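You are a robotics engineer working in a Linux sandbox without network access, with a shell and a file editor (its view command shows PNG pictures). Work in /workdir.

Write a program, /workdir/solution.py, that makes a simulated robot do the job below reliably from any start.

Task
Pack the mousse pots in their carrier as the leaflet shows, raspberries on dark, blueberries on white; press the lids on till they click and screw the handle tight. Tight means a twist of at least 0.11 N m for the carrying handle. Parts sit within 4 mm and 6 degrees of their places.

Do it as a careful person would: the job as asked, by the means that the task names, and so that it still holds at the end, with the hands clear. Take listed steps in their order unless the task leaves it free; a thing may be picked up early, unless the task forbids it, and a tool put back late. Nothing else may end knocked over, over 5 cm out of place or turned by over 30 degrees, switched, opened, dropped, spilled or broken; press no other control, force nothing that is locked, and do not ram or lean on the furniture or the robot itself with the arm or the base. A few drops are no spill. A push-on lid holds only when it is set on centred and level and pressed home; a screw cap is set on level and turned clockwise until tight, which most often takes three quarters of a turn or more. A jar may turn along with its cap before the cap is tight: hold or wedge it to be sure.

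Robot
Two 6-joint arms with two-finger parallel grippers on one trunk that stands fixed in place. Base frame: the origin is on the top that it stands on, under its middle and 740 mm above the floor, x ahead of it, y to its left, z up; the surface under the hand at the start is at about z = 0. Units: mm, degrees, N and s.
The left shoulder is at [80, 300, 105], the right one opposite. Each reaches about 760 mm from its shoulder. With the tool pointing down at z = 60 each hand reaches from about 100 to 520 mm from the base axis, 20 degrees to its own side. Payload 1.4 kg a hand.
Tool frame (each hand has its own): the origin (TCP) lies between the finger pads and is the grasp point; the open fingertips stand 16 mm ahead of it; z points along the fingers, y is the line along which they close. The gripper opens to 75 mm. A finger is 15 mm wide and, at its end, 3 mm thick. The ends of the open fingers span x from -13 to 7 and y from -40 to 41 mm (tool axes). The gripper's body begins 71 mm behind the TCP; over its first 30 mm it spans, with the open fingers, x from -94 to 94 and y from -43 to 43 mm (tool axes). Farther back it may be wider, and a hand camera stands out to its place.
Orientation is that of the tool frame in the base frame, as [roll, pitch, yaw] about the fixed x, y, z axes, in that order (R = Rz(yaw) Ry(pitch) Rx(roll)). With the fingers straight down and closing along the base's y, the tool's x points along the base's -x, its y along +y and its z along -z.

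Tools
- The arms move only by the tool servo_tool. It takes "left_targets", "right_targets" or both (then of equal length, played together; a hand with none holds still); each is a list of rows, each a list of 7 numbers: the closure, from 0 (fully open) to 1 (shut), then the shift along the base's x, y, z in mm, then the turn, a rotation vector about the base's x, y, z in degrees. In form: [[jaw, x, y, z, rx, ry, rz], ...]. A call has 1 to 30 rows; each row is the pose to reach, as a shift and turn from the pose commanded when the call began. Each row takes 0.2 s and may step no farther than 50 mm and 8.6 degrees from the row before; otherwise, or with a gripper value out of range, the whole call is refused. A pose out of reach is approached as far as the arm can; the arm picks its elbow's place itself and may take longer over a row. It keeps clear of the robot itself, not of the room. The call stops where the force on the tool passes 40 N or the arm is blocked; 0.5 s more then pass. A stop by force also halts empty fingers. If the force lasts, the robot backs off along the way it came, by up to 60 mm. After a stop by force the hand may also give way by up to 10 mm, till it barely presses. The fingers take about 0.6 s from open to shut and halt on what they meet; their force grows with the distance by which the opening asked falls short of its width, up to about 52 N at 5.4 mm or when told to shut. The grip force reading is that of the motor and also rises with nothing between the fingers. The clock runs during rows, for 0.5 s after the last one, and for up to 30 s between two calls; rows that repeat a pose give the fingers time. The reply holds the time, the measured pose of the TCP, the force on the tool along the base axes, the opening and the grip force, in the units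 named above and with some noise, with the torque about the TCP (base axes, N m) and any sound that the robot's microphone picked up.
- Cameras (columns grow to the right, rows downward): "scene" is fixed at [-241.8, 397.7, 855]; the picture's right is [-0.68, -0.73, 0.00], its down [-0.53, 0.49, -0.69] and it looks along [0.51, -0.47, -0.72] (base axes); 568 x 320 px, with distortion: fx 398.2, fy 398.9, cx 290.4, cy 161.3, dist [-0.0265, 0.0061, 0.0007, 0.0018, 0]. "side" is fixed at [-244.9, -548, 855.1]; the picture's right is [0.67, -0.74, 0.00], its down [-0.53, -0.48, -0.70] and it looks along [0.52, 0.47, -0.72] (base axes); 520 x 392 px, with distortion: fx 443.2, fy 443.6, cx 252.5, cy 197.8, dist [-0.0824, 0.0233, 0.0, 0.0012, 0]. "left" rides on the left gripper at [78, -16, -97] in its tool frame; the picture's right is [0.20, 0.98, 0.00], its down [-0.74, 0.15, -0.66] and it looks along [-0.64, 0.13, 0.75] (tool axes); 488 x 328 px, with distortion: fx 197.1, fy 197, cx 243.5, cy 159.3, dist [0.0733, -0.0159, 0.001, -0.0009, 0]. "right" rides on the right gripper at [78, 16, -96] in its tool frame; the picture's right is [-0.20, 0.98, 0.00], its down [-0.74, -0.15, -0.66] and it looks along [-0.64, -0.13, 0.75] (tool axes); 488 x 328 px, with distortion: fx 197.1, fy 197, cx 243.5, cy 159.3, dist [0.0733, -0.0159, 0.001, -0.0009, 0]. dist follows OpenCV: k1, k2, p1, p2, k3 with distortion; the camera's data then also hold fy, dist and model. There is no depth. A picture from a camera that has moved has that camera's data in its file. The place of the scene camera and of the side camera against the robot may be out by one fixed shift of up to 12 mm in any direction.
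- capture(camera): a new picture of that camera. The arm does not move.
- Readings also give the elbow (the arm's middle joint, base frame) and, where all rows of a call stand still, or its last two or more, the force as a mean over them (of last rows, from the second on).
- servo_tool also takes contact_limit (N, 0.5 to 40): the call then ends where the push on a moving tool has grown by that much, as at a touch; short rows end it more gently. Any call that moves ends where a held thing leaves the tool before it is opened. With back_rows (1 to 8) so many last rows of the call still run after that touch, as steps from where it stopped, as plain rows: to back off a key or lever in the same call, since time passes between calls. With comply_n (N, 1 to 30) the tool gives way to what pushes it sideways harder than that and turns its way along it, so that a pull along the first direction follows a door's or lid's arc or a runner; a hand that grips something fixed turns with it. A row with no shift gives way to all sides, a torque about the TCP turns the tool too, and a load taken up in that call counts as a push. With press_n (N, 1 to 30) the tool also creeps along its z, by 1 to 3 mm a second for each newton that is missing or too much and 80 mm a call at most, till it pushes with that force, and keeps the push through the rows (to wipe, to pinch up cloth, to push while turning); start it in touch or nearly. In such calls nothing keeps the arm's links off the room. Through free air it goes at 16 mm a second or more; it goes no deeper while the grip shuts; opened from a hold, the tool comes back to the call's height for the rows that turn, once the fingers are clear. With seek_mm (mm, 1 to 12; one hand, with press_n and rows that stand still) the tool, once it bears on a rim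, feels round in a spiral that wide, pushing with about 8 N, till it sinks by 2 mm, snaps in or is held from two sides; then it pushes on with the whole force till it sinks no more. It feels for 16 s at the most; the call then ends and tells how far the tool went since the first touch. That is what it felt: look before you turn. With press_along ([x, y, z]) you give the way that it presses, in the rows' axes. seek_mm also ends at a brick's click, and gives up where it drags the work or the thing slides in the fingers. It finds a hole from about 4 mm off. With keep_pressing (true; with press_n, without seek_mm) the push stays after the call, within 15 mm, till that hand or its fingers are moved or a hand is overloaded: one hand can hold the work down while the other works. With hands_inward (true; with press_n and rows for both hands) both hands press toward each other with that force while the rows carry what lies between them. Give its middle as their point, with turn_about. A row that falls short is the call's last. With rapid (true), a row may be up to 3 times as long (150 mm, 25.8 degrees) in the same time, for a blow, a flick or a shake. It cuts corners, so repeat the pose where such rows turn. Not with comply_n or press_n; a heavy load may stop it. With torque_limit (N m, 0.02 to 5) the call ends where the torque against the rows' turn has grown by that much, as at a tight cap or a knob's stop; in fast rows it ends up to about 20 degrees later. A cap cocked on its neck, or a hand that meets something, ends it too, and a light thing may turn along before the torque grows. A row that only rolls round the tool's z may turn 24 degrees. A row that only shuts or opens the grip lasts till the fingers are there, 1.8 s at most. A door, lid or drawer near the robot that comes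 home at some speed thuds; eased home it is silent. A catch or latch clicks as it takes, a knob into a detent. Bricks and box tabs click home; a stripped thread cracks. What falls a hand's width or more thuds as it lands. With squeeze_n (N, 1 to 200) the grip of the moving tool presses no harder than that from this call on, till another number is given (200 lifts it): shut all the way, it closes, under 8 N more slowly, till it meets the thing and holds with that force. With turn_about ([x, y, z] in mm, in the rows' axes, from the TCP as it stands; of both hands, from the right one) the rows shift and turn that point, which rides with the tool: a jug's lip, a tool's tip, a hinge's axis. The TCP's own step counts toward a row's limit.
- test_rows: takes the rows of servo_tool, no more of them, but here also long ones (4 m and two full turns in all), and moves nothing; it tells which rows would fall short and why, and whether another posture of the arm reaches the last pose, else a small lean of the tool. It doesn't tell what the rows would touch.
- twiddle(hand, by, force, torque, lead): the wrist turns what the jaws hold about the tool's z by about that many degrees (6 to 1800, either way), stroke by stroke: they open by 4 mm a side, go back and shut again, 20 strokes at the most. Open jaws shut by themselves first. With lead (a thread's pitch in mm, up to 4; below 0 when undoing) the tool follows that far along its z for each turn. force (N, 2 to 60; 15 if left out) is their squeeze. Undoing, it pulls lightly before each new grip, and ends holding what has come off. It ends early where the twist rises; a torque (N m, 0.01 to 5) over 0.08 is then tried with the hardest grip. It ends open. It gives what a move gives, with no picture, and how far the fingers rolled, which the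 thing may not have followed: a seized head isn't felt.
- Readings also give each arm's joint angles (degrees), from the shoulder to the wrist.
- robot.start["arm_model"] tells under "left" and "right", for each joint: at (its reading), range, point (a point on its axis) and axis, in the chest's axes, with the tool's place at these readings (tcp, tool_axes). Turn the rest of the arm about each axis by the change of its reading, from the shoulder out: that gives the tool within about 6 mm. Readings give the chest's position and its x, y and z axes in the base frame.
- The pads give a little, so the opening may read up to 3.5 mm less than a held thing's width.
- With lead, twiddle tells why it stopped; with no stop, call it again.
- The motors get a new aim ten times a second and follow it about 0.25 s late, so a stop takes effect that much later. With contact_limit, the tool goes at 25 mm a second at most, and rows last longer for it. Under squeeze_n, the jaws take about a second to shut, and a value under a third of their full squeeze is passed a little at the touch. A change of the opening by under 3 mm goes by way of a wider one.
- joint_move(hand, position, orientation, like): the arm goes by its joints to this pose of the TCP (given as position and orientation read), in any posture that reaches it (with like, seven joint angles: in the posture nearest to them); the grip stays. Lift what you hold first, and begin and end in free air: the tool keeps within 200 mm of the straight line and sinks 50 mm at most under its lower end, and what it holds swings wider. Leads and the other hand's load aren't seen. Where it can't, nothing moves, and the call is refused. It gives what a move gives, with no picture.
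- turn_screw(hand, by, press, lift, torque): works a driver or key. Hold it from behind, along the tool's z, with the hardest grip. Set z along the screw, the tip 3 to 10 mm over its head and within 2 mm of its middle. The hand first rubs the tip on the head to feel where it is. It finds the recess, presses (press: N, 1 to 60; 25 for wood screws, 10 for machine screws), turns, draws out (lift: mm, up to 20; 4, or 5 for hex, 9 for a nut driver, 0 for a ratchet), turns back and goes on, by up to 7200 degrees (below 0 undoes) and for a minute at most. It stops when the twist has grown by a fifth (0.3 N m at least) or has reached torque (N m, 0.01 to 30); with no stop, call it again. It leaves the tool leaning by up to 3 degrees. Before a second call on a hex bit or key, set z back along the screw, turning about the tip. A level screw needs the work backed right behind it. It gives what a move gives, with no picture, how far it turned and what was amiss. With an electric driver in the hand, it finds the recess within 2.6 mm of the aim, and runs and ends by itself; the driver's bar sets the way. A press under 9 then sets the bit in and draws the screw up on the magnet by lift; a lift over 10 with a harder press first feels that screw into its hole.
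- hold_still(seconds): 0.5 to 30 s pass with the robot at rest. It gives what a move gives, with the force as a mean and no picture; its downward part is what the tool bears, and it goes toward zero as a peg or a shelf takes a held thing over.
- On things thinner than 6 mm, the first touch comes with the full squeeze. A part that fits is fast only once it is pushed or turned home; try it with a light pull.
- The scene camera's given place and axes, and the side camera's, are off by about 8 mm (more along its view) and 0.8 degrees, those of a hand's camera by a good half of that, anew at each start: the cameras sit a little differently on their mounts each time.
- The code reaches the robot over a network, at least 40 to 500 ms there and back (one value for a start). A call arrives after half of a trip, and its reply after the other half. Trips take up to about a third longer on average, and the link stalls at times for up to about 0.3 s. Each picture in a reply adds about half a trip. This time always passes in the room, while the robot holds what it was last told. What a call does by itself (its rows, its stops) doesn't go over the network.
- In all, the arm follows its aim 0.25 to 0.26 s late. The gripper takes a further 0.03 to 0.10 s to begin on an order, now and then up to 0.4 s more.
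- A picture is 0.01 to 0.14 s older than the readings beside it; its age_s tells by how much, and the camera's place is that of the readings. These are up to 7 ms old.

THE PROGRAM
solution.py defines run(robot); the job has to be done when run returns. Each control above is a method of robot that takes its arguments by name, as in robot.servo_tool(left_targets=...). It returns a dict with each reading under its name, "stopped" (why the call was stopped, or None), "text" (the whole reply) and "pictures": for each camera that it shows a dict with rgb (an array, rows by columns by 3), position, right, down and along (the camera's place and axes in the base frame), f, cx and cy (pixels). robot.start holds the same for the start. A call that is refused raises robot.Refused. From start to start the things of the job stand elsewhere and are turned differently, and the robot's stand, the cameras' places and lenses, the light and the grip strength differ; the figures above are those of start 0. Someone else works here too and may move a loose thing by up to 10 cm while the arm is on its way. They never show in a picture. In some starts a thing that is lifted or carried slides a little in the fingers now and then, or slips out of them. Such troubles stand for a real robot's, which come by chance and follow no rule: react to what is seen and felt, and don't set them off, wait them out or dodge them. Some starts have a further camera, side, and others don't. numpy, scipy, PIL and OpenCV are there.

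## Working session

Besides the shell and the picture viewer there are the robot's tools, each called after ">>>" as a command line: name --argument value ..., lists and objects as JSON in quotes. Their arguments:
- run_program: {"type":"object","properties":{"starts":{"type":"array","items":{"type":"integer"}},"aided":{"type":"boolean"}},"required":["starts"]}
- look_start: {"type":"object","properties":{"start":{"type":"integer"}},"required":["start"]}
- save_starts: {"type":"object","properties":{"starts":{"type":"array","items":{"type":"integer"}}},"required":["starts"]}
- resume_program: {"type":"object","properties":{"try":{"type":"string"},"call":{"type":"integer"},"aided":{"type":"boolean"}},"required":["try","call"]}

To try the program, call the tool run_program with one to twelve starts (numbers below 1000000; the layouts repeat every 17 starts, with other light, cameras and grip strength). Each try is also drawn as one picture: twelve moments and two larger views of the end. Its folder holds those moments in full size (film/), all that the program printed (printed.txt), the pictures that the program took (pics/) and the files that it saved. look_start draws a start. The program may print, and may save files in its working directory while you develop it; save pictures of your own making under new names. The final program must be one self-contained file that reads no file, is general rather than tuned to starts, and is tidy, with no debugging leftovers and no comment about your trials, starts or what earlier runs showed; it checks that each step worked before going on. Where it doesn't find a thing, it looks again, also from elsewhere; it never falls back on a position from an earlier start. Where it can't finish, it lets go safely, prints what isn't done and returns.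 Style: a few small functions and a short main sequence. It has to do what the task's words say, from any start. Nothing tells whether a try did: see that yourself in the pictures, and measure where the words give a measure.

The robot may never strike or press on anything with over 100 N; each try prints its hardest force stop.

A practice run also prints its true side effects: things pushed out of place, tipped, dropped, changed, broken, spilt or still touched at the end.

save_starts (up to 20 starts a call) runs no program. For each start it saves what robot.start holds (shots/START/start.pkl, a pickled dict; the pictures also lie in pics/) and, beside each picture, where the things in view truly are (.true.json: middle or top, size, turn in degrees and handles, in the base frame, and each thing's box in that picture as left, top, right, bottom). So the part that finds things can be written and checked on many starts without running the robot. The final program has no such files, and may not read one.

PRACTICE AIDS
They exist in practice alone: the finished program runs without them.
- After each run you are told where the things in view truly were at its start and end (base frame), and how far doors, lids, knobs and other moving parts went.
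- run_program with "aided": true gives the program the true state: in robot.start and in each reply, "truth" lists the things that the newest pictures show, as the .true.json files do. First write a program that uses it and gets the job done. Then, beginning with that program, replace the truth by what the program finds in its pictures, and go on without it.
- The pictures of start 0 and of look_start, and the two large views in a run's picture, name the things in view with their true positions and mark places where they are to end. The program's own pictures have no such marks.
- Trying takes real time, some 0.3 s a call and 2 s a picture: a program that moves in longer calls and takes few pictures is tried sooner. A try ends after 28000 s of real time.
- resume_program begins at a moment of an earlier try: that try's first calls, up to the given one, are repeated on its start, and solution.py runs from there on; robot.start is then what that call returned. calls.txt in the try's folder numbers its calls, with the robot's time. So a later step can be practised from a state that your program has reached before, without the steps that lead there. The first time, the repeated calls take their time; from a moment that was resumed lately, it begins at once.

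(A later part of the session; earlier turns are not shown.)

```bash
cd /workdir && cat n/h_plan.py
```

```text
# ---------------------------------------------------------------- planning

# grasp: the tool in the thing's frame; goal: the thing's new pose; final: whether that is its seat.
Move = namedtuple("Move", "arm thing grasp opening goal final")
DICE = np.random.default_rng(0)
SPINS = np.array([turn(z=yaw) for yaw in range(0, 360, 10)])
# Ever tighter ways to grip, as easiest_move takes them.
GRIPS = [(22, 0, 0), (14, 0, 0), (12, 2, 1), (12, -2, 1), (8, 0, 1), (10, 4, 2.5), (10, -4, 2.5),
         (10, 0, 4.5), (8, 6, 4), (8, -6, 4), (8, 7, 5.5), (8, -6, 5.5), (10, 0, 7.5)]


def letting_go(width):
    """The opening that frees a thing; any wider and the fingers would wedge in a pot's mouth."""
    return np.clip(1.22 * width, 18, 75)


def efforts(arm, poses, opening, without=None, rise=HOVER):
    """How awkward each pose is for a hand; infinite where it is out of reach or hemmed in."""
    costs = np.full(len(poses), np.inf)
    for i, T in enumerate(poses):
        if T[2, 2] < -0.3 and abs(T[2, 1]) < 0.5:
            q, high = arm.joints_for(T), arm.joints_for(lifted(T, rise))
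            slack = min(margin(q), margin(high))
            if slack > 2:
                slant = 10 * (1 + T[2, :3] @ (0.26, 0, 0.97))
                elbow = (STEADY_ELBOW / min(q[2], high[2])) ** 6 + (min(q[1], 0) / 42) ** 4
                costs[i] = 2 / slack + slant + elbow + (q[4] / 45) ** 2 + (q[5] / 75) ** 2
    within = np.flatnonzero(costs < np.inf)
    if len(within):
        poses = [poses[i] for i in within]
        gaps, handle = arm.gaps(poses, opening, without), arm.scene.things[-1]
        costs[within] += np.where(gaps.min(1) > 0, 0.2 * np.exp(-abs(gaps) / 6).sum(1) / np.size(opening), np.inf)
        if handle is not without and tilt(handle.pose) < 30:  # it would topple at a touch
            centres, radii = hand_balls(arm.hand, opening)
            gaps = handle.distance([apply(T, centres) for T in poses]) - radii
            costs[within] += 8 * np.exp(-abs(gaps.min(1)) / 10)
    return costs


def cheapest(costs, n):
    return [i for i in np.argsort(costs)[:n] if costs[i] < np.inf]


def first_reached(arms, poses, costs):
    """The arm and the pose that cost least and have a clear way, or twice None; costs holds a row for each arm."""
    for i in cheapest(np.ravel(costs), 100):
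        arm, T = arms[i // len(poses)], poses[i % len(poses)]
        if arm.reaches(T):
            return arm, T
    return None, None


def look_at(arms, point, height, before, thing=None):
    """A list of one view of a point, with the TCP at a height and from another side than those before, or of none."""
    poses, costs = [], []
    for yaw, lean, aside in product(range(0, 360, 15), (-20, -10, 0, 10, 20, 30, 45), (0, 1)):
        T = tool((0, 0, height), yaw, lean)
        eye, ray = apply(T, (78, 0, -97)), (T @ turn(y=lean / 8 - 22 + 7 * aside))[:3, 2]
        sight = ray * (point[2] - eye[2]) / ray[2]
        poses.append(shift(*(point - sight - eye)) @ T)
        again = sum(5 * np.exp(-(norm(point - sight - view.pose[:3, 3]) / 70) ** 2) for view in before)
        line_of_sight = point - np.geomspace(9, 140, 12)[None, :, None] * sight / norm(sight)
        hidden = arms[0].scene.clearance(line_of_sight, thing) < 8
        costs.append(again + 0.7 * hidden.sum() + norm(sight) / 60 + aside)
    costs = [efforts(arm, poses, 75, rise=0) + costs + (abs(arm.q - PARKED).max() < 10) for arm in arms]
    arm, T = first_reached(arms, poses, costs)
    if not arm:
        return []
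    arm.opening = 75
    arm.visit(T)
    return [arm.look(thing)]


def free_spots(scene):
    """The roomiest level spot of each part of the board, with its distance from all things."""
    points = apply(scene.board, np.dstack([*np.mgrid[-125:126:14, -335:336:12], np.zeros((18, 56))]))
    room = np.minimum(box_distance(abs(apply(inv(scene.carrier), points)[..., :2]) - 88), 100)
    for thing in scene.things:
        room = np.minimum(room, thing.distance(points))
    parts = [np.s_[i:i + 9, j:j + 8] for i in (0, 9) for j in range(0, 56, 8)]
    return [(points[part].reshape(-1, 3)[room[part].argmax()], room[part].max())
            for part in parts if room[part].max() > 50]


def goals(scene, thing, may_pack):
    """Where a thing may go, as (place, attitude, penalty): its seat, or a free spot to be gripped anew from."""
    if may_pack and 0 in thing.spec.tips and ("berry" not in thing.kind or tilt(thing.pose) < 10):
        yield scene.carrier @ thing.seat, np.eye(4), 0
    nearer = shoulder("left" if scene.carrier[1, 3] > 0 else "right")
    for (point, room), tip in product(free_spots(scene), thing.spec.tips):
        detour = max(norm(point - nearer) - 430, 0) / 30 + norm(point - thing.middle) / 300 + (100 - room) / 40
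        for signed in {tip, -tip}:
            T = resting(thing.kind, (0, 0), 0, signed)
            centre = apply(T, (0, 0, thing.spec.solid[-1][3] / 2))
            yield shift(*point), shift(*-centre[:2]) @ T, 6 + thing.attempts + detour + tip / 6


def averted(arm, poses):
    """From 0 to 1, how far a thing would lie with its top away from the arm, which then can hardly stand it up."""
    away = poses[:, :2, 3] - shoulder(arm.hand)[:2]
    return np.clip((poses[:, :2, 2] * away).sum(1) / norm(away, axis=1) + 0.3, 0, 1) * (poses[:, 2, 2] < 0.2)


def easiest_move(arms, thing, places, whim, room, aside, short):
    """The easiest way to grip a thing and set it down.

    The fingers open by `room` more than its width, and close `aside` of and `short` of the usual place on it.
    """
    spec, queue, puts = thing.spec, [], {}
    closing = spec.width + np.linspace(0, room, 3)
    for a, lean in product(range(2), range(-180, 180, 5)):
        grasp = tool((0, 0, spec.grip), 0, lean) @ shift(aside, 0, -spec.depth - short)
        poses = thing.pose @ SPINS @ grasp
        costs = efforts(arms[a], poses, closing, None if spec in BY_STEM else thing) + poses[:, :3, 0] @ whim[a]
        stud_unseen = max(inv(lifted(grasp))[0, 3] - 60, 0) ** 2 / 100 * (thing.kind == "handle")
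        queue += [(costs[i] + (place[2] or stud_unseen), a, lean, p, i, -1, grasp)
                  for i in cheapest(costs, 8) for p, place in enumerate(places)]
    heapq.heapify(queue)
    arms[0].barred, arms[1].barred = [], []
    while queue:
        cost, a, lean, p, i, j, grasp = heapq.heappop(queue)
        arm, (place, attitude, penalty) = arms[a], places[p]
        if j < 0:
            if (a, lean, p) not in puts:
                ends = place @ SPINS @ attitude
                puts[a, lean, p] = efforts(arm, ends @ grasp, letting_go(spec.width), thing) + 12 * averted(arm, ends)
            for j in cheapest(puts[a, lean, p], 8):
                heapq.heappush(queue, (cost + puts[a, lean, p][j], a, lean, p, i, j, grasp))
            continue
        goal = place @ SPINS[j] @ attitude @ inv(SPINS[i])
        move = Move(arm, thing, SPINS[i] @ grasp, spec.width + room, goal, final=not penalty)
        if all(arm.reaches(lifted(T @ move.grasp), T @ move.grasp, play=4 - short / 2) for T in (thing.pose, goal)):
            print(f' plan {arm.hand} cost {cost:.1f} lean {lean} room {room} inset {aside},{short} goal {move.goal[:3,3].round()} tip {tilt(attitude):.0f} n {len(puts)}', *[arm.joints_for(T @ move.grasp).round() for T in (thing.pose, move.goal)])  #D
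            return move


def plan(scene, arms, thing, may_pack):
    """A move for a thing: with a narrower or shallower grip where it is hemmed in, and another one after a failure."""
    whim = DICE.normal(0, min(max(thing.failures, thing.attempts - 5), 4), (2, 3))
    specs = [KINDS[thing.kind]] + BY_STEM * (thing.kind == "handle" and tilt(thing.pose) > 20)
    for grip, thing.spec in product(GRIPS, specs):
        if grip not in GRIPS[:2] and "berry" in thing.kind:
            # However a berry lies, it can be lifted clear like an upright one.
            thing.pose = shift(*thing.middle) @ shift(z=-thing.spec.middle)
        else:
            places = list(goals(scene, thing, may_pack))
        if move := easiest_move(arms, thing, places, whim, *grip):
            return move
    raise Trouble(f"there is no way to grip the {thing.kind}")
```

```bash
cd /workdir && cat n/i_do.py
```

```text
# ---------------------------------------------------------------- handling

TIGHT, WRIST_FRICTION = 0.11, 0.07  # N m


def seek(scene, arms, thing):
    """Looks from above till a thing is seen: where it was last, then ever farther off."""
    stops = np.array([[*product((80, 230, 380, 500), range(-680, 851, 170), [CLEAR_HEIGHT])]])
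    stops = sorted(stops[scene.clearance(stops) > 0][:, :2], key=lambda xy: norm(xy - thing.middle[:2]))
    stops, views = [thing.middle[:2]] * 2 + stops, []
    while stops and len(views) < 50:
        xy = stops.pop(0)
        new = look_at(arms, np.r_[xy, max(thing.middle[2], 0)], CLEAR_HEIGHT + 25, views, thing)
        views += new
        scene.update(views[-3:])
        if new and thing.score > SURE:
            if norm(thing.middle[:2] - xy) < 40:
                return new
            stops.insert(0, thing.middle[:2])
    raise Trouble(f"a {thing.kind} can't be found")


def seek_missing(scene, arms):
    """Looks for what has not been seen yet, so that no hand runs into it."""
    for thing in scene.things:
        if thing.score < SURE:
            with suppress(Trouble):
                seek(scene, arms, thing)


def close_view(arms, thing, before):
    top = -bottom(thing.kind, DOWN @ thing.pose)
    return look_at(arms, thing.middle, top + 35, before, thing)


def inspect(scene, arms, thing):
    """Finds a thing's pose; from close by and several sides unless it plainly stands upright."""
    views = seek(scene, arms, thing)
    for n in range(5):
        pose, thing.score = recognise(scene, views, thing.kind, thing.middle[:2])
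        if thing.score > SURE - 0.05:
            thing.pose = pose
        elif n >= 2:
            note('none', thing, views[-1])  #D
            raise Trouble(f"what looked like a {thing.kind} is none")
        note('seen', thing, views[-1])  #D
        if n == 4 or tilt(thing.pose) < 3 and thing.score > 0.6 - 0.1 * n and "berry" not in thing.kind:
            break
        views += close_view(arms, thing, views)
    if "pot" in thing.kind and tilt(thing.pose) > 60:
        thing.pose = mouth_first(views[-4:], thing)
    if "berry" in thing.kind:
        thing.pose = berry_pose(views[-4:], thing)


def sight_seat(scene, views, thing, least=-1):
    """Where these views show a thing's seat, by the well, pot or stud there; the scene follows the carrier."""
    shape = scene.carrier_shape(without=thing)
    seen, score = best_fit(views, shape, [scene.carrier], LEVEL)
    note_carrier(scene, seen, score, views[-1])  #D
    if score < SURE - 0.05 or norm((seen - scene.carrier)[:3, 3]) > 9:
        raise Trouble("the carrier is not where it was")
    scene.move_carrier(seen)
    near = parts_at(shape[1:], thing.seat[:2, 3]) + [part for part in shape if not part[1]]
    seen, score = fit(views, near, seen, UPRIGHT, reaches=(4, 2, 2))
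    print(f'    local s{score:.2f}', (seen @ thing.seat)[:3, 3], 'must' * (least > 0))  #D
    if score < least:
        raise Mishap("a place in the carrier is not as it should be")
    return seen @ thing.seat


def review(scene, arms):
    """Looks for the carrier from high up, in case it was moved."""
    views = []
    for height in (200, 220, 180, 200, 180):
        views += look_at(arms, scene.carrier[:3, 3], height, views)
        if not views:
            continue
        guess = find_carrier(views)
        guess = guess @ turn(z=90 * round(heading((inv(guess) @ scene.carrier)[:, 0]) / 90))
        seen, score = best_fit(views, scene.carrier_shape(), [scene.carrier, guess], LEVEL)
        note_carrier(scene, seen, score, views[-1])  #D
        if score > SURE:
            return scene.move_carrier(seen)
    raise Trouble("the carrier can't be found")


def release(arm, opening):
    """Opens the fingers and draws them away upward."""
    arm.held = None
    arm.grip(opening)
    arm.line(lifted(arm.pose), 8)


def pick(move):
    """Grips a thing after a last look at it from just above, and lifts it."""
    arm, thing, spec = move.arm, move.thing, move.thing.spec
    arm.opening = move.opening
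    arm.visit(lifted(thing.pose @ move.grasp))
    seen, thing.score = fit([arm.look(thing)], SHAPES[thing.kind], thing.pose, UPRIGHT, reaches=(6, 3, 2, 2))
    if thing.score < SURE - 0.1:
        note('gone', thing, VIEWS[-1])  #D
        raise Trouble(f"the {thing.kind} is no longer where it was")
    thing.pose, grasp = seen, seen @ move.grasp
    note('hover', thing, VIEWS[-1])  #D
    arm.align(lifted(grasp, 30))
    if arm.feel(grasp) < 7:
        arm.settle(grasp)
    say(arm, 'round', grasp)  #D
    if norm(arm.error(grasp)) < 6:
        arm.grip(0, squeeze_n=spec.squeeze)
    say(arm, 'grip', grasp)  #D
    if abs(arm.width - spec.width) > 5:
        release(arm, move.opening)
        raise Trouble(f"the fingers missed the {thing.kind}")
    in_hand = inv(arm.pose) @ seen
    arm.held, arm.origin = thing, arm.pose
    arm.in_hand = shift(y=-apply(in_hand, (0, 0, spec.grip))[1]) @ in_hand
    arm.line(lifted(arm.pose), 15)


def check_grip(view):
    """Sees whether the held thing has slid down or swung between the fingers."""
    arm, thing = view.arm, view.arm.held
    axes = shift(*apply(thing.pose, (0, 0, thing.spec.grip))) @ turn(z=heading(arm.pose[:, 1]) - 90)
    views, shape = [View(view.picture, view.pose, "pot" in thing.kind)], SHAPES[thing.kind]
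    swing = 0.01 if "berry" in thing.kind else 8
    guesses = [axes @ shift(z=-drop) @ turn(y=swing * k) @ inv(axes) @ thing.pose
               for drop in (0, 6) for k in range(-2, 3)]
    seen, score = best_fit(views, shape, guesses, (0.5, 0.1, 4, 0.3, swing / 2, 0.1), axes)
    still = fit(views, shape, thing.pose, [0.01] * 6, reaches=(4, 2, 2))[1]
    old = thing.pose  #D
    if score > max(still + thing.spec.doubt, 0.5):
        thing.pose, arm.in_hand = seen, inv(arm.pose) @ seen
    note(f'held {score:.2f}/{still:.2f} {to_vector(inv(axes) @ seen @ inv(old) @ axes).round(1)}', thing, view)  #D


def insert(scene, move):
    """Eases the held thing into its place in the carrier; where it lands on the lip, it is tried a little aside."""
    arm, thing, spec, clicks = move.arm, move.thing, move.thing.spec, move.arm.clicks
    spin = inv(scene.carrier @ thing.seat) @ move.goal
    arm.visit(arm.raised(move.goal @ inv(arm.in_hand)))
    view = arm.look()
    if view.quality(move.goal[:3, 3]).item():
        sight_seat(scene, [view], thing)
    for attempt in range(14):
        arm.line(lifted(scene.carrier @ thing.seat @ spin @ inv(arm.in_hand)))
        view = arm.look()
        check_grip(view)
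        goal = sight_seat(scene, [view], thing, 0.08 if spec.seat > 10 else -1) @ spin
        aside = apply(turn(z=137 * attempt), (1.1 * max(attempt - 0.7, 0) ** 0.5, 0, 0))
        target = shift(*aside) @ goal @ inv(arm.in_hand)
        arm.align(shift(z=spec.lip + 5) @ target)
        if arm.feel(shift(z=spec.lip - 6.5) @ target) < 4 or arm.clicks > clicks:
            say(arm, 'lip', target)  #D
            if thing.kind == "lid":
                push_till_click(arm, target, clicks)
            else:
                arm.feel(shift(z=-spec.push) @ target)
            if spec.push < 0:
                arm.settle(shift(z=-spec.push) @ target)
            say(arm, 'down', target)  #D
            return release(arm, letting_go(arm.width))
        say(arm, 'MISS', target)  #D
    raise Mishap(f"the {thing.kind} doesn't go into its place")


def push_till_click(arm, T, clicks):
    """Pushes down from T, ever harder unless the hand skids; eases off slowly, for an overhanging carrier rocks."""
    depth, start = -4, arm.error(T)
    while arm.clicks <= clicks and arm.force[2] < 16 and depth < 40 and norm((arm.error(T) - start)[:2]) < 4:
        depth += 4
        arm.command(between([arm.aim, arm.joints_for(shift(z=-depth) @ T)], 4))
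        say(arm, f'push {depth}', T)  #D
    while arm.force[2] > 3 and depth > 0:
        depth -= 2
        arm.command(between([arm.aim, arm.joints_for(shift(z=-depth) @ T)], 3))
        say(arm, f'push {depth}', T)  #D


def press_lid(arms, lid):
    """Presses on the middle of a lid with shut fingers."""
    poses = [tool(apply(lid.pose, (0, 0, 32)), yaw, lean) @ inv(shift(*FINGERTIP))
             for yaw, lean in product(range(0, 360, 15), range(0, 50, 10))]
    arm, on_top = first_reached(arms, poses, [efforts(arm, poses, 0, lid, rise=25) for arm in arms])
    if arm:
        arm.opening = 0
        arm.visit(lifted(on_top, 25))
        arm.align(shift(z=8) @ on_top)
        say(arm, 'PRESS', on_top)  #D
        push_till_click(arm, on_top, arm.clicks)
        arm.line(lifted(on_top, 25), 15)


def all_latched(scene, arms):
    """Whether as many lids have clicked and not popped off again as are on."""
    return sum(arm.clicks for arm in arms) >= len(scene.packed("lid"))


def latch_lids(scene, arms):
    """Presses on the lids, the latest first, till all are latched."""
    untried = scene.packed("lid")
    while not all_latched(scene, arms):
        if not untried:
            scene.packed("lid")[-1].packed = False
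            raise Trouble("a lid doesn't click")
        press_lid(arms, untried.pop())


def set_down(arm, T):
    arm.visit(lifted(T))
    arm.align(shift(z=8) @ T)
    arm.feel(T)
    say(arm, 'set', T)  #D
    release(arm, letting_go(arm.width))


def free_hands(arms):
    """Puts what is carried back where it came from, and lifts the hands clear."""
    for arm in arms:
        if arm.held:
            set_down(arm, arm.origin)
        elif not arm.opening:
            arm.grip(letting_go(arm.width))
        arm.rise()


def check_seat(scene, arms, thing, views):
    """Sees whether a thing is in its seat; from several sides if in doubt or if it is a berry, which nothing guides."""
    if thing.kind == "lid" and all_latched(scene, arms):
        return
    berry, seats = "berry" in thing.kind, [scene.carrier @ thing.seat]
    in_sight = [(np.maximum(points, (-99, -99, -thing.spec.seat)), colour) for points, colour in SHAPES[thing.kind]]
    for _ in range(3 - len(views)):
        if berry or best_fit(views, in_sight, seats, UPRIGHT)[1] < SURE:
            views += close_view(arms, thing, views)
    seen, score = best_fit(views, in_sight, seats, UPRIGHT)
    thing.pose, thing.score = seen, score  #D
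    for v in views: note('seat', thing, v)  #D
    thing.score = 1  #D
    for view in views:
        view.hide(SHAPES[thing.kind], seen)
    off = norm((seen - sight_seat(scene, views, thing))[:2, 3])
    print(f'    off {off:.1f}', true_off(views[-1], thing, None))  #D
    thing.pose = seen
    if score < SURE - 0.15 or off > (min(1.75 + 0.25 * thing.failures, 3.2) if berry else 6):
        thing.packed, thing.score = False, score
        raise (Trouble if score > SURE else Mishap)(f"the {thing.kind} is off its place")


def bring(scene, arms, thing, may_pack):
    """Brings a thing to its seat, or to a free spot if it has to be gripped anew or has to leave the carrier."""
    inspect(scene, arms, thing)
    if not may_pack and abs(apply(inv(scene.carrier), thing.middle)[:2]).max() > 100:
        return
    move = plan(scene, arms, thing, may_pack)
    pick(move)
    if move.final:
        insert(scene, move)
        thing.pose, thing.score, thing.packed = scene.carrier @ thing.seat, 1, True
        check_seat(scene, arms, thing, [move.arm.look(thing)])
    else:
        set_down(move.arm, move.goal @ inv(move.arm.in_hand))


def pack(scene, arms):
    """Packs all things in the leaflet's order; after a mishap, it clears the carrier and checks what is packed."""
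    doubtful = scene.uppermost()
    upset = bool(doubtful)
    while waiting := doubtful + [thing for thing in scene.things if not thing.packed]:
        thing = waiting[0]
        if not thing.attempts: print('STEP', thing.kind, thing.seat[:2, 3], arms[0].robot.n)  #D
        thing.attempts += 1
        if thing.failures > 7: give_up(scene, thing); doubtful = []; continue  #D
        if thing.attempts > 24:
            raise Trouble(f"a {thing.kind} could not be packed")
        try:
            if upset:
                free_hands(arms)
                review(scene, arms)
            if thing.packed:
                check_seat(scene, arms, thing, [])
            else:
                bring(scene, arms, thing, may_pack=not doubtful)
            doubtful, upset = doubtful[1:], False
            if not doubtful:
                latch_lids(scene, arms)
        except Trouble as trouble:
            print(f"Trying again: {trouble}.")
            thing.failures, upset = thing.failures + 1, True
            if isinstance(trouble, Mishap):
                doubtful = [thing] + scene.uppermost()


def stroke_for(scene, arms, handle):
    """The arm and the tool's poses for the longest easy clockwise stroke on the handle."""
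    spec, strokes = handle.spec, []
    for arm, lean in product(arms, range(0, 45, 5)):
        grasp = tool((0, 0, spec.grip + 2), 0, lean) @ shift(z=-spec.depth)
        poses = [scene.carrier @ spin @ grasp for spin in SPINS[::-1]] * 2
        costs = efforts(arm, poses, spec.width + 20, handle, rise=0)
        for i, n in product(range(len(SPINS)), range(4, 17, 2)):
            cost = costs[i:i + n + 1].max() - n
            if cost < np.inf and margin(arm.joints_for(lifted(poses[i + n // 2]))) > 2:
                strokes.append((cost, arm, poses[i:i + n + 1]))
    for _, arm, poses in sorted(strokes, key=lambda stroke: stroke[0])[:200]:
        middle = poses[len(poses) // 2]
        if arm.reaches(lifted(middle), poses[0]) and arm.reaches(lifted(middle), poses[-1]):
            print(' stroke', arm.hand, len(poses), round(tilt(DOWN @ middle)), arm.joints_for(poses[0]).round(), arm.joints_for(poses[-1]).round())  #D
            return arm, poses
    raise Trouble("there is no way to turn the handle")


def wind(arm, poses):
    """Repeats a stroke, with a grip that slips before it does harm, till the twist stays high; tells whether it did."""
    free, pressed = (between([arm.joints_for(shift(z=z) @ T) for T in poses], 2) for z in (0, -3))
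    middle, width = len(free) // 2, KINDS["handle"].width
    at, tight, turned = middle, 0, 0
    while tight < 4 and turned < 2200:
        arm.follow(free[at - 1::-1])
        arm.settle(arm.pose_at(free[0]))
        arm.grip(0, squeeze_n=24)
        if abs(arm.width - width) > 5:
            break
        at, lead = 1, arm.aim - free[0]
        log = []  #D
        while tight < 4 and at < len(pressed):
            rows = pressed[at:at + (1 if tight else 3)]
            arm.command(rows + lead / 2)
            twist = arm.reply[arm.hand + "_torque"][2]
            tight = tight + 1 + (twist > 0.3) if twist > TIGHT + WRIST_FRICTION else 0
            at, turned = at + len(rows), turned + 5 * len(rows)
            log.append(arm.reply[arm.hand + "_torque"][2])  #D
        say(arm, f'stroke {turned} {log}', arm.pose_at(free[at - 1]))  #D
        arm.grip(width + 16)
    arm.follow(free[np.linspace(at - 1, middle, abs(at - 1 - middle) + 1, dtype=int)])
    return tight >= 4


def screw(scene, arms):
    """Screws the handle tight."""
    handle, = scene.packed("handle")
    arm, poses = stroke_for(scene, arms, handle)
    halfway = poses[len(poses) // 2]
    arm.opening = handle.spec.width + 20
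    arm.visit(lifted(halfway))
    seen, score = best_fit([arm.look(handle)], SHAPES["handle"], [scene.carrier @ handle.seat], UPRIGHT)
    handle.pose, handle.score = seen, score; note('screw', handle, VIEWS[-1]); handle.score = 1  #D
    if score < SURE - 0.1:
        raise Trouble("the handle is not where it was")
    moved = shift(*(seen - scene.carrier)[:2, 3])
    arm.feel(moved @ halfway)
    scene.tight = wind(arm, moved @ poses)
    arm.line(lifted(arm.pose), 15)
    if not scene.tight:
        raise Trouble("the handle doesn't get tight")


# ---------------------------------------------------------------- the job

def retry(step, *arguments):
    for _ in range(2):
        try:
            return step(*arguments)
        except Trouble as trouble:
            print(f"Trying again: {trouble}.")
    return step(*arguments)


def assemble(scene, arms):
    pack(scene, arms)
    print('STEP screw')  #D
    screw(scene, arms)
    latch_lids(scene, arms)


def left_to_do(scene):
    if not scene:
        return ["the whole job"]
    packing = [f"packing a {thing.kind}" for thing in scene.things if not thing.packed]
    return packing + ["tightening the handle"] * (not scene.tight) or ["pressing the lids on"]


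def stand_back(arms):
    free_hands(arms)
    for arm in arms:
        arm.park()


def run(robot):
    robot = Spy(robot)  #D
    arms, scene = [Arm(robot, hand) for hand in SIDE], None
    arms[0].other, arms[1].other = arms[::-1]
    try:
        scene = retry(get_bearings, arms)
        note_scene(scene)  #D
        seek_missing(scene, arms)
        note_scene(scene)  #D
        retry(assemble, scene, arms)
        print('DONE')  #D
    except Exception as trouble:
        import traceback; isinstance(trouble, Trouble) or print(traceback.format_exc())  #D
        print(f"Stopped: {trouble}. Not done: {', '.join(left_to_do(scene))}.")
    dump(robot, arms)  #D
    try:
        retry(stand_back, arms)
    except Trouble as trouble:
        print(f"The arms stay where they are: {trouble}.")
```

```bash
cd /workdir; cat n/c_arm.py; ls runs | tail -12
```

```text
# ---------------------------------------------------------------- arms

FRICTION = np.array([0.17, 0.55, 0.4, 0.25, 0.28, 0.3])  # how far each joint trails its aim
# The readings' errors, their mean and spread: joint zeros, sag of two joints, the tool's and the base's pose.
ERROR_MEAN = {hand: np.r_[np.zeros(6), 0.45, 0.25, -0.1, -0.27 * side, 0, 0.18 * side, -0.3, 0, -0.7, 0, 0, 0, -0.7, 0]
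              for hand, side in SIDE.items()}
ERROR_SPREAD = np.r_[0.3, 0.3, 0.4, 2.5, 2.5, 2.5, 0.3, 0.4, 0.4, 0.3, 0.5, 0.2, 0.2, 0.2, 1, 1.3, 1, 0.2, 0.4, 0.3]
FINGERTIP = (0, 0, 16)
PARKED = np.array([0, -20, 50, 30, 0, 0.0])
ALOFT = np.array([0, -10, 85, 65, 0, 0.0])
CLEAR_HEIGHT = 150  # nothing that stands loose on the table is as high
HOVER = 45
STEADY_ELBOW = 52  # with a straighter elbow a loaded arm sways


class Trouble(Exception):
    """A step did not work."""


class Mishap(Trouble):
    """A step went so wrong that packed things may have been knocked."""


def hand_balls(hand, openings):
    """Centres and radii of balls that cover the fingers at each opening, the gripper, its camera and the wrist."""
    edges = [[(6, 2.5, 14, 0), (5.7, 3.6, 5, 1), (5, 6, -14, 3), (3, 19, -49, 6), (3, 19, -66, 6)],
             [(-6.5, 2.5, 13.5, 0), (-12.5, 3, 5.5, 1), (-22, 4, -8, 3), (-37, 6, -29, 6), (-68, 12, -68, 12)]]
    finger = np.vstack([(0, 2.5, 16, 0),
                        *(np.linspace(a, b, 3, False) for edge in edges for a, b in zip(edge, edge[1:]))])
    jaws = [(finger + (0, opening / 2, 0, 0)) * (1, side, 1, 1)
            for opening in np.atleast_1d(openings) for side in (1, -1)]
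    body = [*product((-84, 0), range(-88, 89, 22), [-74], [14]), *product([-44], (-66, 0, 66), [-100], [40])]
    rest = [(78, -16 * SIDE[hand], -97, 28), (40, 0, -105, 22), (-44, 0, -125, 45)]
    balls = np.vstack([*jaws, body, rest])
    return balls[:, :3], balls[:, 3]


def lifted(T, height=HOVER):
    """A tool pose moved upward, along the faces of the fingers."""
    up = (0, 0, 1) - T[2, 1] * T[:3, 1]
    return shift(*up * height / norm(up)) @ T


class Arm:
    """One arm with its camera, moved in true poses: its readings are corrected by `errors`."""

    def __init__(self, robot, hand):
        self.robot, self.hand, self.clicks = robot, hand, 0
        self.read(robot.start)
        self.home = self.aim = self.q
        self.opening, self.barred = 75, []
        self.held = self.in_hand = self.origin = None
        self.scene = self.other = self.board_hue = None
        self.mount = inv(forward(hand, self.q)) @ camera_pose(robot.start["pictures"][hand])
        self.set_errors(0)

    def read(self, reply):
        T = shift(*reply[self.hand + "_position"])
        T[:3, :3] = Rotation.from_euler("xyz", reply[self.hand + "_orientation"], degrees=True).as_matrix()
        self.q = inverse(self.hand, T)
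        self.width, self.force = reply[self.hand + "_grip_width"], reply[self.hand + "_ft_force"]
        self.clicks += reply.get("heard", "").count("snap") - reply.get("heard", "").count("pop")
        self.reply = reply

    def set_errors(self, scaled):
        self.errors = e = ERROR_MEAN[self.hand] + scaled * ERROR_SPREAD
        read, bent = (forward(self.hand, q)[:3, 3] for q in (self.home, self.home + self.bend(self.home)))
        self.tool_error = from_vector(e[8:14])
        self.base_error = shift(*read) @ from_vector(e[14:]) @ shift(*-bent)

    def bend(self, q):
        """How far the joints truly are from their readings."""
        s = np.sin(link_angles(q))
        return self.errors[:6] + [0, self.errors[6] * (s @ (1, 0.5, 0.15)), 0, self.errors[7] * s[2], 0, 0]

    def pose_at(self, q):
        return self.base_error @ forward(self.hand, q + self.bend(q)) @ self.tool_error

    def joints_for(self, T):
        q = inverse(self.hand, inv(self.base_error) @ T @ inv(self.tool_error))
        return q - self.bend(q - self.errors[:6])

    @property
    def pose(self):
        return self.pose_at(self.q)

    @property
    def span(self):
        return max(self.width, self.opening)

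    def rows(self, aims):
        """Rows for joint aims; the rotation vectors run on beyond a half turn."""
        start, rows, last = forward(self.hand, self.aim), [], 0
        for q in aims:
            T = forward(self.hand, q)
            spin = to_vector(T @ inv(start))[3:]
            last = spin if norm(spin - last) < 200 else spin * (1 - 360 / norm(spin))
            rows.append([1 - self.opening / 75, *(T - start)[:3, 3], *last])
        return np.array(rows)

    def send(self, control, aims, **options):
        try:
            return control(**{self.hand + "_targets": self.rows(aims).tolist()}, **options)
        except self.robot.Refused as refusal:
            raise Trouble(f"the robot refuses a move ({refusal})")

    def command(self, aims, **options):
        """Sends joint aims as they are; tells whether all of them were played."""
        steps = np.diff(self.rows([self.aim, aims[0]]), axis=0)[0]
        aims = [*between([self.aim, aims[0]], 1 + int(max(norm(steps[1:4]) / 45, norm(steps[4:]) / 8))), *aims[1:]]
        for i in range(0, len(aims), 30):
            part, was_free = aims[i:i + 30], "leant on" not in self.reply["text"]
            self.read(self.send(self.robot.servo_tool, part, **options))
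            cut_short = self.reply["stopped"] or "out of reach" in self.reply["text"]
            self.aim = self.q if cut_short else part[-1]
            if self.held:
                self.check_hold()
            if was_free and "leant on" in self.reply["text"]:
                raise Trouble(f"the {self.hand} arm touches something")
            if cut_short:
                return False
        return True

    def check_hold(self):
        thing = self.held
        if self.width < 0.6 * thing.spec.width:
            self.held = None
            thing.lose(self.pose[:2, 3])
            raise Mishap(f"the {thing.kind} slipped out of the fingers")
        thing.pose = self.pose @ self.in_hand

    def follow(self, path, **options):
        """Goes through joint angles, each joint aiming ahead by what its friction holds it back."""
        if min(map(margin, path)) < -2:
            raise Trouble(f"a pose is beyond the {self.hand} arm's reach")
        lead = np.clip(self.aim - self.q, -1.2 * FRICTION, 1.2 * FRICTION)
        self.aim, aims = self.q + lead, []
        for before, q in zip([self.q, *path], path):
            lead = np.clip(lead + 2 * (q - before), -FRICTION, FRICTION)
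            aims.append(q + lead)
        return self.command(aims, **options)

    def line(self, T, step=30, **options):
        """Goes straight to a pose, by at most step mm a row."""
        start = self.pose
        way = to_vector(inv(start) @ T)
        n = math.ceil(1.6 * max(norm(way[:3]) / step, norm(way[3:]) / 7) + 1e-6)
        return self.follow([self.joints_for(start @ from_vector(way * t)) for t in ease(n)], **options)

    def swing(self, q):
        """Goes to joint angles with all joints turning evenly."""
        poses = [forward(self.hand, stop) for stop in np.linspace(self.q, q, 11)]
        steps = np.array([to_vector(inv(a) @ b) for a, b in zip(poses, poses[1:])])
        n = math.ceil(16 * max(norm(steps[:, :3], axis=1).max() / 42, norm(steps[:, 3:], axis=1).max() / 7) + 1e-6)
        played = self.follow([self.q + (q - self.q) * t for t in ease(n)])
        if norm((self.pose - self.pose_at(q))[:3, 3]) > (45 if played else 25):
            raise Trouble(f"the {self.hand} arm was held up on its way")

    def raised(self, T):
        """The pose above T that is clear of everything, leaned and moved outward as far as the reach demands."""
        low = apply(T, FINGERTIP)
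        if self.held:
            low[2] = min(low[2], bottom(self.held.kind, T @ self.in_hand))
        up = shift(z=max(0, CLEAR_HEIGHT - low[2], CLEAR_HEIGHT + 25 - T[2, 3]))
        outward = shift(*low) @ turn(z=self.joints_for(T)[0])
        elbow = min(STEADY_ELBOW, self.joints_for(T)[2]) * bool(self.held)
        best, widest = T, -np.inf
        for lean, out in sorted(product(range(0, 75, 3), range(0, 151, 25)), key=sum):
            high = up @ outward @ shift(out) @ turn(y=-lean) @ inv(outward) @ T
            q = self.joints_for(high)
            if margin(q) > 2 and q[2] >= elbow:
                gap = self.gaps([high], self.span).min() if self.scene else np.inf
                if gap > 10:
                    return high
                if gap > widest:
                    best, widest = high, gap
        return best

    def rise(self):
        if self.pose[2, 3] < CLEAR_HEIGHT:
            self.line(self.raised(self.pose), 15)

    def gaps(self, poses, opening, without=None):
        """For each pose, how far each ball of the hand and forearm and each point of the load stays from everything."""
        centres, radii = hand_balls(self.hand, opening)
        if self.held:
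            load = np.vstack([apply(self.in_hand, points[::8]) for points, _ in SHAPES[self.held.kind]])
            centres, radii, without = np.vstack([centres, load]), np.r_[radii, np.full(len(load), 3)], self.held
        points = np.array([np.vstack([apply(T, centres), forearm(self.hand, self.joints_for(T))]) for T in poses])
        return self.scene.clearance(points, without) - np.r_[radii, 40, 40, 40, 50, 48]

    def route(self, T, *beyond):
        """The stops on a clear way to T that leads on beyond it: straight if short, else over or round everything."""
        up, over, end, *beyond = map(self.joints_for, (self.raised(self.pose), self.raised(T), T, *beyond))
        inward = -SIDE[self.hand]
        detours = [[], [(over[0], up)], [(up[0], over)], [((up[0] + over[0]) / 2, ALOFT)],
                   [(up[0], ALOFT), (over[0], ALOFT)], [(0, up), (0, ALOFT), (0, over)]]
        detours += [[(q[0] + swerve * inward, q) for q in (up, over)] for swerve in (15, 30)]
        routes = [[up, *(np.r_[facing, q[1:]] for facing, q in detour), over, end] for detour in detours]
        if self.scene:
            routes = [[end]] * bool(norm((self.pose - T)[:2, 3]) < (15 if self.held else 120)) + routes
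            gaps = [self.gaps(map(self.pose_at, between([self.q, *stops], 10)), self.span).min() for stops in routes]
            least = min(self.gaps([self.pose, T], self.span).min() - 3, 0 if beyond else -8 if self.held else -15)
            routes = [routes[i] for i in np.argsort(-np.minimum(gaps, 15), kind="stable") if gaps[i] > least]
        for stops in routes:
            aims = [*between([self.q, *stops], 25 // len(stops)), *beyond]
            if "fall short" not in self.send(self.robot.test_rows, aims)["text"]:
                return stops

    def reaches(self, *poses, play=3):
        """Whether the way through these poses is clear, with some play at its end."""
        end = self.joints_for(poses[-1])
        if any(abs(end - q).max() < 4 for q in self.barred):
            return False
        self.other.park()
        if self.route(*poses, *(shift(-play, side * play, -play) @ poses[-1] for side in (1, -1))):
            return True
        self.barred.append(end)
        return False

    def travel(self, T):
        stops = self.route(T)
        if not stops:
            raise Trouble(f"the {self.hand} arm finds no clear way")
        for stop in stops:
            if abs(stop - self.q).max() > 2:
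                self.swing(stop)

    def park(self):
        if abs(self.q - PARKED).max() > 10:
            self.travel(self.pose_at(PARKED))

    def visit(self, T):
        """Goes to a pose with the other arm out of the way."""
        self.other.park()
        self.travel(T)
        self.barred = []

    def error(self, T):
        """How far the TCP, or the foot of the held thing, is from where it would be at T."""
        return ((self.pose - T) @ (self.in_hand if self.held else np.eye(4)))[:3, 3]

    def settle(self, T):
        """Corrects what is left of the way to a pose, and gives way if that makes the hand press on something."""
        for _ in range(5):
            if not 0.7 < norm(self.error(T) * (1, 1, 0.7)) < 10:
                break
            self.follow([self.joints_for(T)] * 2)
            if norm(self.force) > 5.5:
                say(self, 'PUSH', T)  #D
                self.follow([self.joints_for(shift(*np.clip(self.force, -8, 8)) @ self.pose)] * 2)
                break

    def align(self, T):
        self.line(T, 15)
        self.settle(T)
        say(self, 'entry', T)  #D

    def feel(self, T, limit=8):
        """Creeps to a pose, or till something holds the hand up; gives how far above it the hand stays."""
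        for _ in range(2):
            if self.line(T, 6, contact_limit=limit):
                break
        short = self.error(T)[2]
        if short > 4:
            self.command([self.q])
        return short

    def grip(self, opening, **options):
        self.opening = opening
        self.command([self.aim] * 3, **options)

    def look(self, thing=None):
        """A view from the hand's camera; for a look at a thing, it notes which others may hide it."""
        self.read(self.robot.hold_still(seconds=0.5))
        picture = self.robot.capture(camera=self.hand)["pictures"][self.hand]
        view = View(picture, self.pose @ self.mount)
        view.arm, view.q = self, self.q
        view.free[212:] = 0
        view.hide(fingers(self.width), self.pose)
        if self.held:
            view.hide(SHAPES[self.held.kind], self.held.pose)
        if thing:
            view.columns = self.scene.columns(without=thing)
        return view


033_start85014
033_start85015
034_start17
034_start18
034_start19
034_start22
034_start25
034_start28
034_start30
034_start32
034_start4
034_start7
```

```bash
cd /workdir && ls runs/034_start4; grep -n "" runs/034_start4/log.txt | cut -c1-170 | sed -n 1,90p
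```

```text
calls.pkl
calls.txt
data.pkl
film
film.png
log.txt
pics
printed.txt
solution.py
1:calib [6, 6] [0.62 0.72 0.33 0.5  0.74 0.69]
2:SCENE [409.2 -57.2] 79 d[289. 100.  43.]T0s0.76 d[ 486. -213.   43.]T0s0.65 w[377. 286.  45.]T180s0.66 w[398. 375.  25.]T88s0.43 r[263.  20.  24.]T0s0.84 r[ 273. -101. 
3:SCENE [409.2 -57.2] 79 d[289. 100.  43.]T0s0.76 d[ 486. -213.   43.]T0s0.65 w[377. 286.  45.]T180s0.66 w[398. 375.  25.]T88s0.43 r[263.  20.  24.]T0s0.84 r[ 273. -101. 
4:STEP dark pot [ 49. -49.] 112
5:  v24 seen [289.9  99.3  44. ] T0.0 s0.88 | err [ 0.9  0.3 -0. ] T0
6: plan right cost 1.3 lean 30 room 22 inset 0,0 goal [467. -19.  23.] tip 0 n 15 [59. 27. 88. 37. -1.  2.] [34. 36. 74. 44.  2. -3.]
7:  v25 hover [287.6  99.9  44.2] T0.0 s0.63 | err [-1.4  0.9  0.2] T0
8:  #129 t226 entry [ 0.3 -0.2 -0.8  0.  -0.  -0.4] F [0.5, 0.8, 0.1] w 74.9 c 0
9:  #131 t229 round [ 0.  -0.5 -0.1 -0.2 -0.2 -0. ] F [-0.1, -0.2, -1.0] w 74.9 c 0
10:  #132 t232 grip [ 0.3  0.3 -0.9  0.1 -0.1  0.1] F [0.4, -0.3, 2.2] w 51.1 c 0
11:  v27 held 0.75/0.74 [ 0.3 -0.1  0.7 -0.   1.8  0. ] [465.4 -18.1 103. ] T0.9 s0.63 | err [-0.6  1.9  1. ] T1
12:    carrier s0.87 [-1.1  2.   0.6 -0.1] | err [-0.9  1.8  0.6]
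13:    local s1.00 [465.55 -16.79  23.83] 
14:  #148 t251 entry [-0.2 -0.1 -1.3 -0.3  0.   0. ] F [0.5, -0.5, -2.1] w 51.1 c 0
15:  #149 t253 lip [ 0.5 -0.1  8.2  0.3 -0.1 -0. ] F [1.1, 1.6, -1.0] w 51.1 c 0
16:  #150 t254 down [-0.2  0.7  0.1 -0.  -0.3 -0.1] F [0.5, -1.4, 1.0] w 51.1 c 0
17:  v28 seat [464.2 -18.1  52.6] T0.0 s0.54 | err [-1.8 -0.1  0.6] T0
18:    carrier s0.79 [ 0.2 -0.5  0.2 -0.1] | err [-0.7  1.3  0.2]
19:    local s0.00 [466.   -17.34  23.23] 
20:    off 1.9 true [-0.4  0.2] z52.0 T0
21:STEP dark pot [-49.  49.] 154
22:  v29 seen [ 487.2 -212.5   44. ] T0.0 s0.75 | err [ 1.2 -0.5 -0. ] T0
23: plan right cost 0.7 lean 20 room 22 inset 0,0 goal [351. -94.  23.] tip 0 n 4 [12. 32. 80. 52. -1.  2.] [ 34.  13. 103.  47.   1.  -2.]
24:  v30 hover [ 486.6 -210.8   44.2] T0.0 s0.70 | err [0.6 1.2 0.2] T0
25:  #171 t278 entry [ 0.5 -0.5  0.   0.  -0.  -0. ] F [1.9, -0.6, 0.4] w 74.9 c 0
26:  #173 t282 round [-0.7 -0.   0.2  0.   0.1 -0. ] F [0.2, -0.7, 0.7] w 74.9 c 0
27:  #174 t285 grip [-1.2  0.3 -1.9 -0.1  0.2 -0.1] F [-0.4, -0.2, 1.3] w 51.1 c 0
28:  ! #178 heard: thud
29:Trying DROP dark pot [ 460. -182.  201.]
30:Trying again: the dark pot slipped out of the fingers.
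31:    carrier s0.87 [ 0.2 -0.4 -0.2  0.2] | err [-0.5  0.9 -0.2]
32:Trying again: the left arm finds no clear way.
33:Trying again: the left arm finds no clear way.
34:Trying again: the left arm finds no clear way.
35:Trying again: the left arm finds no clear way.
36:Trying again: the left arm finds no clear way.
37:Trying again: the left arm finds no clear way.
38:Trying again: the left arm finds no clear way.
39:Stopped: GIVE UP dark pot
40:STEP white pot [49. 49.] 305
41:Trying again: the left arm finds no clear way.
42:Trying again: the left arm finds no clear way.
43:Trying again: the left arm finds no clear way.
44:Trying again: the left arm finds no clear way.
45:Trying again: the left arm finds no clear way.
46:Trying again: the left arm finds no clear way.
47:Trying again: the left arm finds no clear way.
48:Trying again: the left arm finds no clear way.
49:Stopped: GIVE UP white pot
50:STEP white pot [-49. -49.] 305
51:Trying again: the left arm finds no clear way.
52:Trying again: the left arm finds no clear way.
53:Trying again: the left arm finds no clear way.
54:Trying again: the left arm finds no clear way.
55:Trying again: the left arm finds no clear way.
56:Trying again: the left arm finds no clear way.
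57:Trying again: the left arm finds no clear way.
58:Trying again: the left arm finds no clear way.
59:Stopped: GIVE UP white pot
60:STEP raspberry [ 49. -49.] 305
61:Trying again: the left arm finds no clear way.
62:Trying again: the left arm finds no clear way.
63:Trying again: the left arm finds no clear way.
64:Trying again: the left arm finds no clear way.
65:Trying again: the left arm finds no clear way.
66:Trying again: the left arm finds no clear way.
67:Trying again: the left arm finds no clear way.
68:Trying again: the left arm finds no clear way.
69:Stopped: GIVE UP raspberry
70:STEP raspberry [-49.  49.] 305
71:Trying again: the left arm finds no clear way.
72:Trying again: the left arm finds no clear way.
73:Trying again: the left arm finds no clear way.
74:Trying again: the left arm finds no clear way.
75:Trying again: the left arm finds no clear way.
76:Trying again: the left arm finds no clear way.
77:Trying again: the left arm finds no clear way.
78:Trying again: the left arm finds no clear way.
79:Stopped: GIVE UP raspberry
80:STEP blueberry [49. 49.] 305
81:Trying again: the left arm finds no clear way.
82:Trying again: the left arm finds no clear way.
83:Trying again: the left arm finds no clear way.
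84:Trying again: the left arm finds no clear way.
85:Trying again: the left arm finds no clear way.
86:Trying again: the left arm finds no clear way.
87:Trying again: the left arm finds no clear way.
88:Trying again: the left arm finds no clear way.
89:Stopped: GIVE UP blueberry
90:STEP blueberry [-49. -49.] 305
```

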